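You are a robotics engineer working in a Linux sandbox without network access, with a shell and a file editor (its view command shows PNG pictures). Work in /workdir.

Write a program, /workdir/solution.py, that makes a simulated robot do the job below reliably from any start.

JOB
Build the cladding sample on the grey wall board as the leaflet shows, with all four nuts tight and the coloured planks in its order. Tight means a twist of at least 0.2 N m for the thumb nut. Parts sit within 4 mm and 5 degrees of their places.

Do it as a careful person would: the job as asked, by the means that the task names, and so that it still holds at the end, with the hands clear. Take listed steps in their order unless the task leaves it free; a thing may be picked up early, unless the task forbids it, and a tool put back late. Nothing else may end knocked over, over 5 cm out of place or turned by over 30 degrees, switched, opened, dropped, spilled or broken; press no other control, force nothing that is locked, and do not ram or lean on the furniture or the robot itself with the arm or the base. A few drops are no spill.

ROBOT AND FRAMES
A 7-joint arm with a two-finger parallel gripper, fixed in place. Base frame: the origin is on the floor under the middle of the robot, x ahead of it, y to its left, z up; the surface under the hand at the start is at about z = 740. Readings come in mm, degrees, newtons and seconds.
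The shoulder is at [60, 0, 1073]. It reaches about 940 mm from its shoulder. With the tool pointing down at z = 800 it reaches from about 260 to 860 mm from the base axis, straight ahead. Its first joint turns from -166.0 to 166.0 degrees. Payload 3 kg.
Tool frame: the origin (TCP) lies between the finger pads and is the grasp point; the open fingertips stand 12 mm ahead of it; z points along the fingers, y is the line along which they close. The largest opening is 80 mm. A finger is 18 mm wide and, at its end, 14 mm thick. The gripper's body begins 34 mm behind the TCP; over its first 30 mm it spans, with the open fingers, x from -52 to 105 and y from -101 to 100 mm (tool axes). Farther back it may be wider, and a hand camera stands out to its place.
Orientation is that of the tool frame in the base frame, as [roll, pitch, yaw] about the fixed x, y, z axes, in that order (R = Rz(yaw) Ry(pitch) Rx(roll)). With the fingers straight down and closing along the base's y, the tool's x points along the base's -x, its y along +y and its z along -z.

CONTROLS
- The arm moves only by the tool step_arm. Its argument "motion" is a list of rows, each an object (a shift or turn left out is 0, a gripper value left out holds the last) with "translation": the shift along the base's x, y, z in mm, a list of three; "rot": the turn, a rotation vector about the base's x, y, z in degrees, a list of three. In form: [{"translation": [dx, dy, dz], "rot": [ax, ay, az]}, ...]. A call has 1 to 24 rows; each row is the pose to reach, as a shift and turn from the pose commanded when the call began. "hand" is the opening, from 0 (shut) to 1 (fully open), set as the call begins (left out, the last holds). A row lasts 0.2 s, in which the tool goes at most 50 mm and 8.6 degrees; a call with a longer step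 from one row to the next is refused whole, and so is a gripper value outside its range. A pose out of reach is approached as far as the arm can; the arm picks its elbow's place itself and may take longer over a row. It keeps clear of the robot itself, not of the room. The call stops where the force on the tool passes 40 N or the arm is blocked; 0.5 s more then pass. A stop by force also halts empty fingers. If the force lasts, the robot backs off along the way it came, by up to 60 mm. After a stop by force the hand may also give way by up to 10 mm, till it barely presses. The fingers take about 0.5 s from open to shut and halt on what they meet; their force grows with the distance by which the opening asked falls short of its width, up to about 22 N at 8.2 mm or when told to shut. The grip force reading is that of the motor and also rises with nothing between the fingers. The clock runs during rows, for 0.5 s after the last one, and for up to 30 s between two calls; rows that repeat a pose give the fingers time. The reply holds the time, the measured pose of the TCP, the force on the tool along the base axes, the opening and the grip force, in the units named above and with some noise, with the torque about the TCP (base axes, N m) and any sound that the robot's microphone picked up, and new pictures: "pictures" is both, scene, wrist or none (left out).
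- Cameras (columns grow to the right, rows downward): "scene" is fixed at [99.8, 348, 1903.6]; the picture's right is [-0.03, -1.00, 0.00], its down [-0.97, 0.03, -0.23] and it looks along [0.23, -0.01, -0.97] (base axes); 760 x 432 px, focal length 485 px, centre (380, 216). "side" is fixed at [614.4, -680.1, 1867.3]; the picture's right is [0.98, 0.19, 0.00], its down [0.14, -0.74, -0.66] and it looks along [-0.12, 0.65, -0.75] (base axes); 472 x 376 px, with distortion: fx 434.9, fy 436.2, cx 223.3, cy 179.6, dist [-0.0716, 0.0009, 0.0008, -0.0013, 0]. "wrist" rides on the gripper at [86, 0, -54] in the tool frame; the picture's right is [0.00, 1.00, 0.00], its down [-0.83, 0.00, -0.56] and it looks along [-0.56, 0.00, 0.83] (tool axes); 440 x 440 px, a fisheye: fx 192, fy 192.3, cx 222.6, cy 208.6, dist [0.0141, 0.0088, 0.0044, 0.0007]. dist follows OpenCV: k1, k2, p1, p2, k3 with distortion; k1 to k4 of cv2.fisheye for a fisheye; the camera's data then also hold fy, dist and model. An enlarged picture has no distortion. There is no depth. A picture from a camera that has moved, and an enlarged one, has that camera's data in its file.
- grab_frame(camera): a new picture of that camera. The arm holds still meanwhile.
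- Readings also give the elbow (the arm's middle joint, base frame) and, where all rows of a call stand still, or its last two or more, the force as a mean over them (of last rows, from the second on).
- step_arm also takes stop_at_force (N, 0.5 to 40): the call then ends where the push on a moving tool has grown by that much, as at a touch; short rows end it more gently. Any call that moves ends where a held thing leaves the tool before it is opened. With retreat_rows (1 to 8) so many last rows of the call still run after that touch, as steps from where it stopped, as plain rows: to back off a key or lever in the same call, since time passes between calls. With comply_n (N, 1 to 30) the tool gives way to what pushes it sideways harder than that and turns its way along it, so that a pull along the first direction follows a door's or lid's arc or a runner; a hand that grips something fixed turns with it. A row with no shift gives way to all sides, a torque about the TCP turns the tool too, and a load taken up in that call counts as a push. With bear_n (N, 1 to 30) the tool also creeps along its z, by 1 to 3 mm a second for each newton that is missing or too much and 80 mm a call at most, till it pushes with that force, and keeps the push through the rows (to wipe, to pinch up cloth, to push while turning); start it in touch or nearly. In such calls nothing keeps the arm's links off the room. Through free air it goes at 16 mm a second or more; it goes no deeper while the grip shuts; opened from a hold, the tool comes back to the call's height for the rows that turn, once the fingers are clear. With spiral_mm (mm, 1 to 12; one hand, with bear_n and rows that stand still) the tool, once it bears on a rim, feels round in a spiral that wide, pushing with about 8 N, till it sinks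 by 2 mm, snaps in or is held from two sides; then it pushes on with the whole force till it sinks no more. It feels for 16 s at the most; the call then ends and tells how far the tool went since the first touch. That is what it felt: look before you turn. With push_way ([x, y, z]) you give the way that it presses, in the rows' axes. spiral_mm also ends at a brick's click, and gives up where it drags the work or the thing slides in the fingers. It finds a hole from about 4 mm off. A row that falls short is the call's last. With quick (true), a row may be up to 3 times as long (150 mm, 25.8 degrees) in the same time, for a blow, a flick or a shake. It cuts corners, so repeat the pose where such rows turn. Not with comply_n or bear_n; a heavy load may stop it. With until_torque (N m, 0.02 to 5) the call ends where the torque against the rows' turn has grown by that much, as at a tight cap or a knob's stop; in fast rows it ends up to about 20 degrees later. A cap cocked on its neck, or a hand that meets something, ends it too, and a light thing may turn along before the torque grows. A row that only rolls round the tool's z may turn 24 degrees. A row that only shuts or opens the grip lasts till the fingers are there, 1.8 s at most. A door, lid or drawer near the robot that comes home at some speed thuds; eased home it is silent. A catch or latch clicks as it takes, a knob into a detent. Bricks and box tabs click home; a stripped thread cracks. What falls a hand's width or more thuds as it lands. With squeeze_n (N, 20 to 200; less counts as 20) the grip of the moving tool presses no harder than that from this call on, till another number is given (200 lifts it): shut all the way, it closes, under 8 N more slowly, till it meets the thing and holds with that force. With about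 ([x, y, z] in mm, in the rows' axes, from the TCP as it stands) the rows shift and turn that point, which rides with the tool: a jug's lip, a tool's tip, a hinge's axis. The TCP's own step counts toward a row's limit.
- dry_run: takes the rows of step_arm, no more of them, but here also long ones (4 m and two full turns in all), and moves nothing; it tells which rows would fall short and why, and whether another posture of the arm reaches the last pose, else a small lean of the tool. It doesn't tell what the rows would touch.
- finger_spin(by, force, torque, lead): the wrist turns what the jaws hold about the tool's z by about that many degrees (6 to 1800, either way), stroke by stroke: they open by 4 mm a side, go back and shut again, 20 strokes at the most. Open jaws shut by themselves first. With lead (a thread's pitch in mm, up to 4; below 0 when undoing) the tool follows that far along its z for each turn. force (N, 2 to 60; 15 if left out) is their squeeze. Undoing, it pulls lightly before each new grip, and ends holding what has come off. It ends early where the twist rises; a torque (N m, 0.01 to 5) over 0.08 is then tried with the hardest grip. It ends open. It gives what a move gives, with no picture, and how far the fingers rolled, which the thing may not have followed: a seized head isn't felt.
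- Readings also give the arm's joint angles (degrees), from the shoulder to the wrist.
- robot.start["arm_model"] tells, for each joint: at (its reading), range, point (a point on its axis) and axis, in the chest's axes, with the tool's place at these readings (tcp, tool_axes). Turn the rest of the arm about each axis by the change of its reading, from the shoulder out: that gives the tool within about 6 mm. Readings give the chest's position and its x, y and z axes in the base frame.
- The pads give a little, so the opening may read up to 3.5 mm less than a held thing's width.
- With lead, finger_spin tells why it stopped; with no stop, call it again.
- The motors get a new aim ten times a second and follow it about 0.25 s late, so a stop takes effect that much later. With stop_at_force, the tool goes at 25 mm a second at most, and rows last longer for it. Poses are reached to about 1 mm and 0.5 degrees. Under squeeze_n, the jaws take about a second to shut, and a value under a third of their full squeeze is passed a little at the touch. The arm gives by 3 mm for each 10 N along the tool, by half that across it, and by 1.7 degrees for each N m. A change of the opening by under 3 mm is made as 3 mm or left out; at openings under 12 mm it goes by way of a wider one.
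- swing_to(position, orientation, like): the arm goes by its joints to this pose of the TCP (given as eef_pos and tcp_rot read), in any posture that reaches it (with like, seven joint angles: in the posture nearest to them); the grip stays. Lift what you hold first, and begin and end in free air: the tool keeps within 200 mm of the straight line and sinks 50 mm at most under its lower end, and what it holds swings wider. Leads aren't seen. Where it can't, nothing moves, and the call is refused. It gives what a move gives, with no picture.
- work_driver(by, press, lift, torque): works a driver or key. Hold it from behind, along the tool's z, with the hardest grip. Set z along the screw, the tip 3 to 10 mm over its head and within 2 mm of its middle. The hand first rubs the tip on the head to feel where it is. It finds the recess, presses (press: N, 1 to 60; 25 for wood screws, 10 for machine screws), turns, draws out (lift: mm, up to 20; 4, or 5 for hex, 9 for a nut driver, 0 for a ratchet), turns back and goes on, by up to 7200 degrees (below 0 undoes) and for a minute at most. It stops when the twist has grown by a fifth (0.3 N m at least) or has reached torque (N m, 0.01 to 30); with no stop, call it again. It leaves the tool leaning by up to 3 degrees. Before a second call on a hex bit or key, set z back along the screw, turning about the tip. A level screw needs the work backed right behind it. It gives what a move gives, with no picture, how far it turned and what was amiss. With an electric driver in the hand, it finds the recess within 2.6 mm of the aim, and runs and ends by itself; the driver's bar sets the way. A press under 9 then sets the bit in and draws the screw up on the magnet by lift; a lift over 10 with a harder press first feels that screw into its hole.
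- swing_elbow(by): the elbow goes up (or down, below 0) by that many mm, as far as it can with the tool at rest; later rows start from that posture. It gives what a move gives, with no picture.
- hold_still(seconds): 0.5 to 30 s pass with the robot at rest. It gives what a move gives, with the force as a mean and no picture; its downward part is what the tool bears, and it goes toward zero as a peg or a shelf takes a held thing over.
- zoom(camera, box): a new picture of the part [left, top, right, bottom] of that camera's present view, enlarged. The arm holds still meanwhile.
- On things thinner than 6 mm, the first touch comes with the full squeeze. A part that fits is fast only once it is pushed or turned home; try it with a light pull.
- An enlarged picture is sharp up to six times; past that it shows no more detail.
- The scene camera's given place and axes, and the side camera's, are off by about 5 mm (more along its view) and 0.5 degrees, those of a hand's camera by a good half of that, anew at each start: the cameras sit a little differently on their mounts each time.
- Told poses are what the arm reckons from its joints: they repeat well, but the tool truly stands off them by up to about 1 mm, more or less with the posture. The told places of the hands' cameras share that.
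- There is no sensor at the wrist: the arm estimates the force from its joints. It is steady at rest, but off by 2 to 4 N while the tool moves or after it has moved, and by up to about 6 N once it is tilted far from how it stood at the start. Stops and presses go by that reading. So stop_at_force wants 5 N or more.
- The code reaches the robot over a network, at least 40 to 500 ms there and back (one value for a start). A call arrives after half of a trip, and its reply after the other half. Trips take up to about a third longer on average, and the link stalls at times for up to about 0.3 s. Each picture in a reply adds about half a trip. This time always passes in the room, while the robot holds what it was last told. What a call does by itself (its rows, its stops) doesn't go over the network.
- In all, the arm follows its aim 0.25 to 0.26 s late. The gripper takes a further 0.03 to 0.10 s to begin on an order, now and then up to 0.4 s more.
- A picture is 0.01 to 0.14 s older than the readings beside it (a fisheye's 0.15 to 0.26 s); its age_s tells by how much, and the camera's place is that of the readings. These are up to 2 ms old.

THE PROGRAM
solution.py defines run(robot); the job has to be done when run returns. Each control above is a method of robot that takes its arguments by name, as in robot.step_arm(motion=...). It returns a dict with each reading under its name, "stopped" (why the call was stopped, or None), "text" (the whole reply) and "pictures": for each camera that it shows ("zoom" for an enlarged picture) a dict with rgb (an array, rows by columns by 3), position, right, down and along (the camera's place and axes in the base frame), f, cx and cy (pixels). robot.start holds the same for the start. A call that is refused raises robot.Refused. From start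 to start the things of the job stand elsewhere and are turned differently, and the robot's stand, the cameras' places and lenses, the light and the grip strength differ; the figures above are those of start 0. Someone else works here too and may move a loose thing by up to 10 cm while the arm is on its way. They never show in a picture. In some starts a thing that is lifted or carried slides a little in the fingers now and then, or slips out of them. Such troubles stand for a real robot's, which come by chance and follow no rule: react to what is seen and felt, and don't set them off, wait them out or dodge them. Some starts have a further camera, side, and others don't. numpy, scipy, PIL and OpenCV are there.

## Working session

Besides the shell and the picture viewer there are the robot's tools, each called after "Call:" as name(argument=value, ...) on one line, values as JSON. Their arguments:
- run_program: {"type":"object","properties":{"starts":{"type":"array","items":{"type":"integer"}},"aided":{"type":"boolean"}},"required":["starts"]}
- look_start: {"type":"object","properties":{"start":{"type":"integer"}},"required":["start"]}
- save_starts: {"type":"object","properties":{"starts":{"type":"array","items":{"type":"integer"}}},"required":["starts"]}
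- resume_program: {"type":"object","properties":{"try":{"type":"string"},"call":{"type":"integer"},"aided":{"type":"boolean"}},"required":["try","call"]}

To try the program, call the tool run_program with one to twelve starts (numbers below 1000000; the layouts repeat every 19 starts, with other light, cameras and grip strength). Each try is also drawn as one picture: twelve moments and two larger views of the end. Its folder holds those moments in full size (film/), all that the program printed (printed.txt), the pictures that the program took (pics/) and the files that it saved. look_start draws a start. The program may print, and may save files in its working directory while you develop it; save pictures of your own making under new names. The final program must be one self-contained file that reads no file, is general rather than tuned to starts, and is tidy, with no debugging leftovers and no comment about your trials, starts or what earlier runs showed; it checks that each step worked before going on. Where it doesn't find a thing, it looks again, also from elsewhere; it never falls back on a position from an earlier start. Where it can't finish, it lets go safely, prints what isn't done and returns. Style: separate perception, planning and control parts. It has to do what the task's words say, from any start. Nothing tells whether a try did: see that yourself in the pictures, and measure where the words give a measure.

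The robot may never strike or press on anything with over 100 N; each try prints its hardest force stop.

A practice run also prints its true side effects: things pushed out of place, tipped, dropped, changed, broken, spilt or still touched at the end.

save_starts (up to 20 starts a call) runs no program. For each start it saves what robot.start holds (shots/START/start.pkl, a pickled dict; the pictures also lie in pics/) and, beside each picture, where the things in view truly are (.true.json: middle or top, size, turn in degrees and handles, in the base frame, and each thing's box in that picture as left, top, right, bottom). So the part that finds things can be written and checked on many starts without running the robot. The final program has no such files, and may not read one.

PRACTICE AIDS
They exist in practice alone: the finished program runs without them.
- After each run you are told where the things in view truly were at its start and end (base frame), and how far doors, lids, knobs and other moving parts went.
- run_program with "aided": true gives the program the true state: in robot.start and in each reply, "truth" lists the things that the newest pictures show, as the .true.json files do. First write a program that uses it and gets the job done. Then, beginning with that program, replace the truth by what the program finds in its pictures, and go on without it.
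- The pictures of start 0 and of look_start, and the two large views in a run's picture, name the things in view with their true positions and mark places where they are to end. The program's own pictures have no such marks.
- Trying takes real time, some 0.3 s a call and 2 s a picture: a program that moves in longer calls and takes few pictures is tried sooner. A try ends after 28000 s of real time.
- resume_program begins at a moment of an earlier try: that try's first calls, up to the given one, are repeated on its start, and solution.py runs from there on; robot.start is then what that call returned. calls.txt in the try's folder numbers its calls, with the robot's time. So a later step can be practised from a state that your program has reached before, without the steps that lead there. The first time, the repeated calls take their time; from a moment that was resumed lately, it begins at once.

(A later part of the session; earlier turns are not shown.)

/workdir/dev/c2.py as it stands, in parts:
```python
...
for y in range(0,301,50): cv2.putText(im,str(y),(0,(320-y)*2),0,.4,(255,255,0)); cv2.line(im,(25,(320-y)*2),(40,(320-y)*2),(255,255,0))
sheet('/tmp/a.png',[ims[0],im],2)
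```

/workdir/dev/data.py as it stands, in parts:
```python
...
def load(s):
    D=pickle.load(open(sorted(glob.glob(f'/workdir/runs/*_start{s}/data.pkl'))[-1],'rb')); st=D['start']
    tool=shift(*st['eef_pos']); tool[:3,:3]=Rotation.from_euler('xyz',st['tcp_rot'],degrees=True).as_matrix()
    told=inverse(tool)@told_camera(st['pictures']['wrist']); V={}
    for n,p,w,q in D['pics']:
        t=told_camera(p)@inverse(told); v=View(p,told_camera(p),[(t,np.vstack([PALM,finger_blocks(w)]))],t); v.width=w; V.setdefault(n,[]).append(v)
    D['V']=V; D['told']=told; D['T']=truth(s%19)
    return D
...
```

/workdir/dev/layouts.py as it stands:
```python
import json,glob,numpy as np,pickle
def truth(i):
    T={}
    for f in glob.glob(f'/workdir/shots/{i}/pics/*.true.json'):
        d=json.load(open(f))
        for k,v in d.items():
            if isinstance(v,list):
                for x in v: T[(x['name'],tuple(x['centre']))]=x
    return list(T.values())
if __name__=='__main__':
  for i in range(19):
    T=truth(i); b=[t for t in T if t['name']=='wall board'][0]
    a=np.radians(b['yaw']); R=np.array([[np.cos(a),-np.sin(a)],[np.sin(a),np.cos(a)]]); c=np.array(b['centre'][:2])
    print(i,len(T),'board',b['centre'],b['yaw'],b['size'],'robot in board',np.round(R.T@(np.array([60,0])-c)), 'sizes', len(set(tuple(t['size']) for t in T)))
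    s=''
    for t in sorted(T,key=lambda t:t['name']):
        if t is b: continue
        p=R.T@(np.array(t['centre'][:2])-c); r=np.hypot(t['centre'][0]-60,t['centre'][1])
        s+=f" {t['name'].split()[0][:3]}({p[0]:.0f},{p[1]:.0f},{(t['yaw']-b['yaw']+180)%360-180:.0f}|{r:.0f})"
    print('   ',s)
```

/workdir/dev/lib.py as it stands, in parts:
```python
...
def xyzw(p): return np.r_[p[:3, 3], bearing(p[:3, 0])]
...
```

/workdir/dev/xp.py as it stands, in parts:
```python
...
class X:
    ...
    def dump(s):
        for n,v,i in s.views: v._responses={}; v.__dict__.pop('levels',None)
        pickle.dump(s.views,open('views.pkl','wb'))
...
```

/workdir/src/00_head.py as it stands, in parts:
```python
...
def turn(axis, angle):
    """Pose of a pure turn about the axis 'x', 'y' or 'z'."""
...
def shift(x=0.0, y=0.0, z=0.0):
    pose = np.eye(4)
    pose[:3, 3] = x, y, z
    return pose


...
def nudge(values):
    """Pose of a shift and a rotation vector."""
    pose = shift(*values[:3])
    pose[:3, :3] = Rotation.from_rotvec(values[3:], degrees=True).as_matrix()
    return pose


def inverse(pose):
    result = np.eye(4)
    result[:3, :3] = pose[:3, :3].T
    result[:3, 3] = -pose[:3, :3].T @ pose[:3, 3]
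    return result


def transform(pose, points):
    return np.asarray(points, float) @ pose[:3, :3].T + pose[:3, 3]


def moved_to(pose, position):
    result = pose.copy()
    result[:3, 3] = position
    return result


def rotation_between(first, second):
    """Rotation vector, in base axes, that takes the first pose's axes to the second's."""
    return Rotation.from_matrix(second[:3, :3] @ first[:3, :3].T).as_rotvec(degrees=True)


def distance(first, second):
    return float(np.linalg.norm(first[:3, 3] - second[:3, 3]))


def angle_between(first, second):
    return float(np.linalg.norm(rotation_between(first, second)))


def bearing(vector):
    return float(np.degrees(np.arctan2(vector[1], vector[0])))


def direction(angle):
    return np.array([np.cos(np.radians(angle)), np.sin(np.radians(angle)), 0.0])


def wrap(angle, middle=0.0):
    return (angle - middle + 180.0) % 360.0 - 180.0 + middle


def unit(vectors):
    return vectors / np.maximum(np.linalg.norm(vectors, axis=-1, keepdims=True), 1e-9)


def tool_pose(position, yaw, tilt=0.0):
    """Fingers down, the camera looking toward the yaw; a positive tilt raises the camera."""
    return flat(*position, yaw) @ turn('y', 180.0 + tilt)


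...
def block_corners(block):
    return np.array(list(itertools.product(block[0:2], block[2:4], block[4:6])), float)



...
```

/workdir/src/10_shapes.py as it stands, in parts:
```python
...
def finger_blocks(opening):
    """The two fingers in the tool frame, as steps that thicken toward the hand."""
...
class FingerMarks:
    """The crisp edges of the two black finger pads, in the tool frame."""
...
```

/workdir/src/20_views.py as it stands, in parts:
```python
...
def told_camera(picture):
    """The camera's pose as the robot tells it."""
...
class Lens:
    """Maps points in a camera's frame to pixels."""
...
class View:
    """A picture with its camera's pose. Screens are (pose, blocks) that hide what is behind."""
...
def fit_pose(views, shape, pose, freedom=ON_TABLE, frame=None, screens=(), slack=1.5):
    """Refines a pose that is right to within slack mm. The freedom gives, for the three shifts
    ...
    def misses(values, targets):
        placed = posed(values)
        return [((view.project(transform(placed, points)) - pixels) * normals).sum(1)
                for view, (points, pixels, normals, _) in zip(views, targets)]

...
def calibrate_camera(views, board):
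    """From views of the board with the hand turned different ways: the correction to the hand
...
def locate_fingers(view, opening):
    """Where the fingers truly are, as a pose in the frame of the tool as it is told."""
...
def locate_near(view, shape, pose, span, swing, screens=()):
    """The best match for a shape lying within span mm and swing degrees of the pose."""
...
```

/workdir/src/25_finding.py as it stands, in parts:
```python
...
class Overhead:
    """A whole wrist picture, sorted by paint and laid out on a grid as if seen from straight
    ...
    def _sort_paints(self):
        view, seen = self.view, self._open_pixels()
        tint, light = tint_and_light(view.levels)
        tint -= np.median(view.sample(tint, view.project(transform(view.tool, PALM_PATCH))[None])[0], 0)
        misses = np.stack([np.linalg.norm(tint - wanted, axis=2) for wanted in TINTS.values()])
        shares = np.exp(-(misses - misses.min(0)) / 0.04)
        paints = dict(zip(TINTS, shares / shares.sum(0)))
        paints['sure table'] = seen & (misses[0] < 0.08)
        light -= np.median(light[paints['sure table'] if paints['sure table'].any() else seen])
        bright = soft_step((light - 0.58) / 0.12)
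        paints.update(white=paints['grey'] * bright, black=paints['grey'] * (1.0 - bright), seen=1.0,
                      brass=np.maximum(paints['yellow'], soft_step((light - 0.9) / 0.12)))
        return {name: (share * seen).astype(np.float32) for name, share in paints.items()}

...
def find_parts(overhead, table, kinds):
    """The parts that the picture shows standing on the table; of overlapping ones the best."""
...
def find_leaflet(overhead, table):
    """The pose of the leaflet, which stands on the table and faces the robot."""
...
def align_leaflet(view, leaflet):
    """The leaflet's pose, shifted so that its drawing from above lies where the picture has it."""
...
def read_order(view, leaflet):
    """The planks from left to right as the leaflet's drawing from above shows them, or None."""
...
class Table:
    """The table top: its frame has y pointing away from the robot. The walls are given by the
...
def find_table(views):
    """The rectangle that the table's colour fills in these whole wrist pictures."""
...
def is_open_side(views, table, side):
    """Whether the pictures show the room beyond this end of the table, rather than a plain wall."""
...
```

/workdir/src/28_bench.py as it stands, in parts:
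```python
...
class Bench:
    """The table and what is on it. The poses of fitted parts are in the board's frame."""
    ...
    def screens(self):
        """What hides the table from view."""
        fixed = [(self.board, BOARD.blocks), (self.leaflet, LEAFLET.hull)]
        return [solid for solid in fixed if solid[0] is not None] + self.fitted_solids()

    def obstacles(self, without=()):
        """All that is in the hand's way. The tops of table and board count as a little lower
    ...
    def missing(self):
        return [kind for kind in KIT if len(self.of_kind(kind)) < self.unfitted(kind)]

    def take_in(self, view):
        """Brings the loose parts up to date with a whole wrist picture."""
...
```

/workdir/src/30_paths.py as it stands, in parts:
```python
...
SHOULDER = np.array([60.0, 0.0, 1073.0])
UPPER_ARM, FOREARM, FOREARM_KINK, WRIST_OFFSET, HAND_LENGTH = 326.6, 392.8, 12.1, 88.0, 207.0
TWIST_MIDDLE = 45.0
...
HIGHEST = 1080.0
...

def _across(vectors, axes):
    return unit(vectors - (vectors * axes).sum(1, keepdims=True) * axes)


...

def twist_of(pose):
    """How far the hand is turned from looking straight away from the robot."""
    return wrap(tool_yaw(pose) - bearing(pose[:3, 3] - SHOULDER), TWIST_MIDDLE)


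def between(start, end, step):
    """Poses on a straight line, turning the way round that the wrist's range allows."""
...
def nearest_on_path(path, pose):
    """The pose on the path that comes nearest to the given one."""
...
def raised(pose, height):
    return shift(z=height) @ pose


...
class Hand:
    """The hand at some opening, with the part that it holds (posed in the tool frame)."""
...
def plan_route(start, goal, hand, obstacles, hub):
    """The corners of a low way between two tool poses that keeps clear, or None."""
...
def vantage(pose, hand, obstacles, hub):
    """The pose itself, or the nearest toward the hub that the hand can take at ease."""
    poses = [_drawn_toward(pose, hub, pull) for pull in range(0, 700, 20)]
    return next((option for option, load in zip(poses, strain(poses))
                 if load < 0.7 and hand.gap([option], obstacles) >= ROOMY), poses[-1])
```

```bash
cd /workdir; python3 - <<'E'
p='/workdir/src/30_paths.py'; s=open(p).read()
a=s.index('def _across'); b=s.index('def twist_of')
s=s[:a]+'''def _dot(first, second):
    return (first * second).sum(1, keepdims=True)


def _across(vectors, axes):
    return unit(vectors - _dot(vectors, axes) * axes)


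def strain(poses):
    """For each tool pose, how near it takes the arm, with its elbow up, to a limit: 0 is easy,
    and above 1 is out of bounds. A nearly straight wrist cannot lean the tool sideways."""
    poses = np.reshape(poses, (-1, 4, 4))
    fingers, camera = poses[:, :3, 2], poses[:, :3, 0]
    flange = poses[:, :3, 3] - HAND_LENGTH * fingers - SHOULDER
    wrist = flange
    for _ in range(4):
        span = np.linalg.norm(wrist, axis=1, keepdims=True)
        ahead, above = unit(wrist), _across(UP[None], unit(wrist))
        cosine = (span ** 2 + FOREARM ** 2 - UPPER_ARM ** 2) / (2 * span * FOREARM)
        forearm_dip = np.degrees(np.arccos(np.clip(cosine, -1, 1))) + FOREARM_KINK
        tool_dip = np.degrees(np.arctan2(-_dot(fingers, above), _dot(fingers, ahead)))
        dip = np.radians(np.minimum(forearm_dip, tool_dip - 20.0))
        inward = -_across(np.cos(dip) * ahead - np.sin(dip) * above, fingers)
        wrist = flange + WRIST_OFFSET * inward
    bend = tool_dip - forearm_dip
    lean = np.degrees(np.arcsin(np.abs(_dot(fingers, np.cross(ahead, above)))))
    twist = np.degrees(np.arctan2(_dot(np.cross(camera, inward), fingers), _dot(inward, camera)))
    radius = np.linalg.norm(poses[:, :2, 3] - SHOULDER[:2], axis=1, keepdims=True)
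    return np.max([0.0 * span, (span - 675.0) / 39.0, (300.0 - radius) / 55.0, -bend / 20.0,
                   (lean - 3.0) / (1.3 * np.maximum(bend, 0.0) + 5.0),
                   (np.abs(wrap(twist - TWIST_MIDDLE)) - 115.0) / 38.0], axis=0)[:, 0]


'''+s[b:]
open(p,'w').write(s)
E
python3 - <<'E'
import sys; sys.path.insert(0,'/workdir/dev')
from lib import *
for r,z,yaw,t in[(500,1057,-63,0),(790,755,0,0),(845,755,180,15),(868,765,180,30),(887,775,180,33),(720,760,180,33),(600,770,0,-24),(600,770,90,12),(600,770,180,12),(260,760,0,0),(330,760,0,0),(500,760,-100,0),(500,760,195,0),(860,760,140,33),(860,760,205,33)]:
    print(r,z,yaw,t,strain(tool_pose((60+r,0,z),yaw,t)),end='; ')
E
cat > src/40_arm.py <<'E'


# ======================================================================================
# Control: the arm, the gripper and the cameras
# ======================================================================================

ROWS_PER_CALL = 24


class Setback(Exception):
    """A step went wrong in a way that a fresh look and another try may mend."""


class Arm:
    """Moves the tool, keeps the latest readings, and takes calibrated pictures. Its poses are
    those of the fingers, which stand off the told tool frame by the calibrated offset."""

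    def __init__(self, robot):
        self.robot = robot
        self.offset = np.eye(4)
        self._read(robot.start)
        self.aim = self.pose
        self.opening = FULL_OPENING
        picture = robot.grab_frame(camera='wrist')['pictures']['wrist']
        self.lens = Lens(picture)
        self.told_mount = inverse(self.pose) @ told_camera(picture)
        self.mount = self.told_mount

    def _read(self, reply):
        self.reply = reply
        told = shift(*reply['eef_pos'])
        told[:3, :3] = Rotation.from_euler('xyz', reply['tcp_rot'], degrees=True).as_matrix()
        self.pose = told @ self.offset
        self.width = reply['gripper_width']
        self.force = np.array(reply.get('mean force', reply['contact_force']), float)
        self.torque = np.array(reply['torque'], float)
        return reply['stopped']

    def correct_camera(self, correction):
        self.mount = self.mount @ correction

    def correct_fingers(self, offset):
        self.offset, self.pose, self.aim = (p @ offset for p in (self.offset, self.pose, self.aim))
        self.mount = inverse(offset) @ self.mount

    def follow(self, poses, opening=None, **options):
        """Goes through the poses, one per row. Gives the reason if it was stopped."""
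        if opening is not None:
            self.opening = float(np.clip(opening, 0.0, FULL_OPENING))
            options['hand'] = self.opening / FULL_OPENING
        back = inverse(self.offset)
        for first in range(0, len(poses), ROWS_PER_CALL):
            chunk = poses[first:first + ROWS_PER_CALL]
            rows = [{'translation': (pose @ back - self.aim @ back)[:3, 3].tolist(),
                     'rot': rotation_between(self.aim, pose).tolist()} for pose in chunk]
            stopped = self._read(self.robot.step_arm(motion=rows, **options))
            if stopped:
                on_line = "row's line" in stopped
                self.aim = nearest_on_path([self.aim] + chunk, self.pose) if on_line else self.pose
                return stopped
            self.aim = chunk[-1]
        return None

    def move(self, target, step=40.0, rest=0, **options):
        """A straight move, with at most step mm per row, and so many rows at rest after it."""
        return self.follow(between(self.aim, target, step) + [target] * rest, **options)

    def travel(self, corners, step=40.0, **options):
        """Goes through free air, pausing at each corner. What the tool ends short of its aim by
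        is then the error of the aim as kept here, and is taken out."""
        poses = [pose for start, end in zip([self.aim] + corners, corners)
                 for pose in between(start, end, step) + [end]]
        stopped = self.follow(poses, **options)
        error = np.r_[(self.pose - self.aim)[:3, 3], rotation_between(self.aim, self.pose)]
        part = 1.0 if np.linalg.norm(error) > 2.5 else 0.3
        self.aim = moved_to(nudge(part * error) @ self.aim, self.aim[:3, 3] + part * error[:3])
        return stopped

    def set_opening(self, opening):
        return self.follow([self.aim] * 3, opening)

    def look(self, points=None, border=8.0):
        """A wrist picture: the whole of it, or enlarged so that it just shows the points."""
        if points is None:
            return self.view_of(self.robot.grab_frame(camera='wrist')['pictures']['wrist'])
        pixels = self.lens.pixels(transform(inverse(self.pose @ self.mount), points))
        pixels = np.clip(pixels, 0, self.lens.size)
        low, high = pixels.min(0) - border, pixels.max(0) + border
        size = np.clip((high - low).max(), 100.0, 0.75 * self.lens.size[0])
        corner = np.clip((low + high - size) / 2, 0, self.lens.size - size)
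        box = [float(value) for value in np.floor([*corner, *(corner + size)])]
        return self.view_of(self.robot.zoom(camera='wrist', box=box)['pictures']['zoom'])

    def view_of(self, picture):
        tool = told_camera(picture) @ inverse(self.told_mount) @ self.offset
        hand = np.vstack([PALM, finger_blocks(self.width) + (-1.5, 1.5, -0.5, 0.5, 0, 0.5)])
        return View(picture, tool @ self.mount, [(tool, hand)], tool)
E
cat > src/50_survey.py <<'E'


# ======================================================================================
# Control: getting about, and looking the bench over
# ======================================================================================

# Twist of the hand, its height, and how far the camera stands back from the board's middle.
CALIBRATION_STANCES = [(-90, 960, 30), (-45, 900, 60), (0, 980, 60), (0, 880, 90), (45, 900, 60),
                       (90, 960, 30), (160, 950, -60)]
# Spots over the table (see Table.spot), and the hand's turn from looking toward the back.
LOOKOUTS = [(-0.56, -0.25, 0), (0.56, -0.25, 0), (0.0, -0.45, 0), (0.5, 0.2, -45), (-0.5, 0.2, 45),
            (-0.6, -0.6, 60), (0.6, -0.6, -60), (0.0, -0.2, 180)]


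class Unfinished(Exception):
    """The job cannot go on."""


class Scout:
    """Takes the hand about without touching anything, and keeps the bench's model up to date."""

    def __init__(self, arm):
        self.arm = arm
        self.bench = None

    def go(self, target, opening=None, held=None):
        arm, bench = self.arm, self.bench
        hand = Hand(held_width(held, arm) if held else max(arm.width, opening or 0.0), held)
        corners = plan_route(arm.aim, target, hand, bench.obstacles(), bench.hub)
        if corners is None:
            raise Setback('no clear way for the hand')
        stopped = arm.travel(corners, 30.0 if held else 42.0, opening=opening)
        if stopped or distance(arm.pose, target) > 6.0 or angle_between(arm.pose, target) > 3.0:
            raise Setback(f'the hand did not get there ({stopped or "out of reach"})')

    def go_near(self, pose, opening=FULL_OPENING):
        self.go(vantage(pose, Hand(opening), self.bench.obstacles(), self.bench.hub), opening)

    def lookout(self, x, y, turned):
        table = self.bench.table
        self.go_near(tool_pose(table.spot(x, y, 300.0), bearing(table.pose[:3, 1]) + turned))
        return self.arm.look()

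    def open_up(self):
        """Finds the table, the board and the leaflet, calibrates the hand's camera, and finds
        the parts. Gives the order of the planks."""
        views = [self._face_table()]
        self._find_board_and_leaflet(views[0])
        correction = self._calibrate()
        views[0].camera = views[0].camera @ correction
        order = self._read_leaflet()
        views += [self.lookout(*spot) for spot in LOOKOUTS[:2]]
        table = self.bench.table = find_table(views)
        table.walls = [(side, 0) for side in (-1, 1) if not is_open_side(views, table, side)] + [(0, 1)]
        for view in views:
            self.bench.take_in(view)
        self.search(LOOKOUTS[2:])
        return order

    def search(self, lookouts=LOOKOUTS, kinds=KIT):
        """Looks from one place after another until no part of these kinds is missing."""
        for spot in lookouts:
            if set(kinds) & set(self.bench.missing()):
                self.bench.take_in(self.lookout(*spot))

    def _face_table(self):
        """Brings the hand high over the table's middle, shifting it before turning it, as a
        wall may be near. Gives the picture from there."""
        arm = self.arm
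        arm.travel([raised(arm.aim, HIGHEST - arm.aim[2, 3])], opening=FULL_OPENING)
        views = [arm.look()]
        for _ in range(3):
            table = find_table(views)
            if table is None:
                raise Unfinished('the table is not in view')
            self.bench = Bench(table)
            hub = tool_pose((*self.bench.hub[:2], HIGHEST), bearing(self.bench.hub - SHOULDER))
            if distance(arm.aim, hub) < 60.0 and angle_between(arm.aim, hub) < 10.0:
                break
            arm.travel([moved_to(arm.aim, hub[:3, 3]), hub])
            views.append(arm.look())
        return views[-1]

    def _find_board_and_leaflet(self, view):
        bench = self.bench
        for spot in LOOKOUTS[2:] + LOOKOUTS[:2]:
            if bench.board is None:
                boards = find_parts(Overhead(view), bench.table, [WALL_BOARD])
                bench.board = self._facing_robot(boards[0].pose) if boards else None
            if bench.leaflet is None:
                bench.leaflet = find_leaflet(Overhead(view, bench.screens(), radius=600.0), bench.table)
            if bench.board is not None and bench.leaflet is not None:
                return
            view = self.lookout(*spot)
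        raise Unfinished('the board or the leaflet was not found')

    def _facing_robot(self, board):
        """The board is the same either way round; its x is taken to run to the robot's right."""
        rightward = board[:3, 0] @ self.bench.table.pose[:3, 0] > 0
        return board if rightward else board @ turn('z', 180.0)

    def _calibrate(self):
        arm, bench = self.arm, self.bench
        for _ in range(3):
            middle = bench.board[:3, 3]
            away, views = bearing(middle - SHOULDER), []
            for twist, height, back in CALIBRATION_STANCES:
                spot = middle + (86.0 - back) * direction(away + twist) - 30.0 * direction(away)
                self.go_near(tool_pose((*spot[:2], height), away + twist))
                views.append(arm.look(transform(bench.board, BOARD.corners)))
            correction, board = calibrate_camera(views, bench.board)
            if min(fit_pose([view], BOARD, board, (0, 0, 0, 0, 0, 0.01)).support for view in views) > 0.55:
                break
            self.relocate_board()
        else:
            raise Unfinished("the hand's camera could not be calibrated")
        bench.board = board
        arm.correct_camera(correction)
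        for back in (130.0, 80.0, 180.0):
            spot = middle - back * direction(away)
            self.go_near(tool_pose((*spot[:2], TABLE_Z + 110.0), away), 40.0)
            fit = locate_fingers(arm.look(transform(arm.pose, FingerMarks(arm.width).points)), arm.width)
            if fit.support > 0.75:
                arm.correct_fingers(fit.pose)
                break
        return correction

    def _read_leaflet(self):
        bench = self.bench
        for back, aside in ((230.0, 0.0), (190.0, 100.0), (260.0, -60.0)):
            foot = bench.leaflet @ inverse(LEAFLET_LEAN)
            self.go_near(foot @ tool_pose((aside, -back + 70.0, 230.0), 90.0, -12.0))
            sheet = block_corners((-230, 230, -10, 200, 0, 0))
            view = self.arm.look(transform(bench.leaflet, sheet))
            aligned = align_leaflet(view, bench.leaflet)
            slip = (inverse(bench.leaflet) @ aligned)[0, 3]
            fit = fit_pose([view], LEAFLET, bench.leaflet @ shift(x=slip), slack=3.0)
            order = read_order(view, align_leaflet(view, fit.pose))
            if order:
                bench.leaflet = fit.pose
                return order
        raise Unfinished('the order of the planks could not be read from the leaflet')

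    def relocate_board(self):
        """Finds the board again, with all that is on it, after it has been moved."""
        bench, assembly = self.bench, self.bench.assembly()
        for spot in LOOKOUTS[2:]:
            view = self.lookout(*spot)
            guess = locate_near(view, assembly, bench.board, 120.0, 30.0)
            fit = fit_pose([view], assembly, locate_near(view, assembly, guess, 20.0, 6.0), slack=3.0)
            if fit.support > 0.6:
                bench.board = fit.pose
                return
        raise Unfinished('the board was lost from view')


def held_width(held, arm):
    return arm.width
E
cat > solution.py <<'E'
import sys; sys.path.insert(0,'/workdir/dev')
from lib import *
def run(robot):
    a=Arm(robot); s=Scout(a); log=[]; old=a.view_of
    def spy(p): v=old(p); log.append((p,v.camera.copy(),v.tool.copy(),a.width,a.reply['joint angles'])); return v
    a.view_of=spy; order=None
    try: order=s.open_up()
    finally:
        b=s.bench
        pickle.dump(dict(log=log,table=(b.table.pose,b.table.half,b.table.walls),board=b.board,leaflet=b.leaflet,loose=[(p.kind.name,p.pose,p.match,p.detail) for p in b.loose],mount=(a.told_mount,a.mount,a.offset)),open('survey.pkl','wb'))
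    print([k.paint[0] for k in order],[k.name for k in b.missing()],b.table.walls,len(log),a.reply['time'])
E
python3 - <<'E'
import sys; sys.path.insert(0,'/workdir/dev')
from lib import *
from layouts import truth
for i in range(19):
    st=pickle.load(open(f'/workdir/shots/{i}/start.pkl','rb')); tool=shift(*st['eef_pos']); tool[:3,:3]=Rotation.from_euler('xyz',st['tcp_rot'],degrees=True).as_matrix()
    p=st['pictures']['wrist']; t=find_table([View(p,told_camera(p),[(tool,np.vstack([PALM,finger_blocks(80)]))],tool)])
    b=[x for x in truth(i) if 'board' in x['name']][0]['centre']
    print(i,xyzw(t.pose),t.half,round(bearing(t.pose[:3,3]-SHOULDER)-bearing(np.array(b)-SHOULDER)))
E
```

```text
500 1057 -63 0 [0.]; 790 755 0 0 [0.92]; 845 755 180 15 [1.16]; 868 765 180 30 [0.89]; 887 775 180 33 [1.19]; 720 760 180 33 [0.53]; 600 770 0 -24 [0.46]; 600 770 90 12 [0.21]; 600 770 180 12 [0.53]; 260 760 0 0 [0.73]; 330 760 0 0 [0.06]; 500 760 -100 0 [0.79]; 500 760 195 0 [0.92]; 860 760 140 33 [1.08]; 860 760 205 33 [1.58]; 0 [510.08 400.86 740.   -44.58] [567.86 352.09] -2
1 [547.77 446.45 740.   -44.76] [519.4  351.71] -6
2 [522.87 441.   740.   -45.74] [560.47 360.75] 0
3 [598.75 383.75 740.   -45.  ] [427.26 347.71] -14
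4 [511.25 466.25 740.   -45.  ] [554.54 347.71] -1
5 [1023.61  189.02  740.    -77.57] [156.77 241.1 ] -16
6 [389.4  519.43 740.   -44.48] [403.14 348.39] 15
7 [608.75 208.75 740.   -45.  ] [292.91 238.11] -25
8 [624.1  352.69 740.   -44.78] [494.57 350.03] -6
9 [736.25 316.25 740.   -45.  ] [381.3  351.25] -16
10 [362.5 600.  740.  -45. ] [280.54 376.  ] 25
11 [644.56 333.32 740.   -45.24] [457.17 349.23] -10
12 [552.5 417.5 740.  -45. ] [476.76 342.41] -9
13 [415. 500. 740. -45.] [444.94 360.09] 13
14 [464.6  444.02 740.   -45.26] [510.54 352.57] -4
15 [533.75 371.25 740.   -45.  ] [510.35 349.48] -6
16 [757.61 233.38 740.   -46.85] [311.46 364.23] -19
17 [493.92 478.99 740.   -45.33] [559.95 348.97] 0
18 [780.4  -12.02 740.   -87.36] [570.05 351.86] -1
```

```bash
cd /workdir; python3 - <<'E'
p='/workdir/src/25_finding.py'; s=open(p).read()
s=s.replace('''        shares = np.exp(''','''        tablelike = seen & (misses[0] < 0.1)
        if tablelike.any():
            misses[0] = np.linalg.norm(tint - np.median(tint[tablelike], axis=0), axis=2)
        shares = np.exp(''')
open(p,'w').write(s)
import sys; sys.path.insert(0,'/workdir/dev')
from lib import *
ims=[]
for i in (5,7,9,10,16,17):
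    st=pickle.load(open(f'/workdir/shots/{i}/start.pkl','rb')); tool=shift(*st['eef_pos']); tool[:3,:3]=Rotation.from_euler('xyz',st['tcp_rot'],degrees=True).as_matrix()
    p=st['pictures']['wrist']; v=View(p,told_camera(p),[(tool,np.vstack([PALM,finger_blocks(80)]))],tool); o=Overhead(v); t=find_table([v]); print(i,xyzw(t.pose),t.half)
    im=v.rgb.copy(); im[o.paints['sure table']>.5]=(255,120,0); im[o.paints['seen']<.5]//=3; ims.append(im)
sheet('/tmp/a.png',ims,3)
E
```

```text
5 [498.48 327.33 740.   -92.82] [472.56 241.89]
7 [691.54 286.57 740.   -45.77] [293.84 352.89]
9 [735.68 317.58 740.   -46.11] [374.85 354.85]
10 [372.5 610.  740.  -45. ] [280.54 358.32]
16 [744.36 244.14 740.   -46.49] [326.28 361.39]
17 [493.75 481.25 740.   -45.  ] [556.31 345.95]
```

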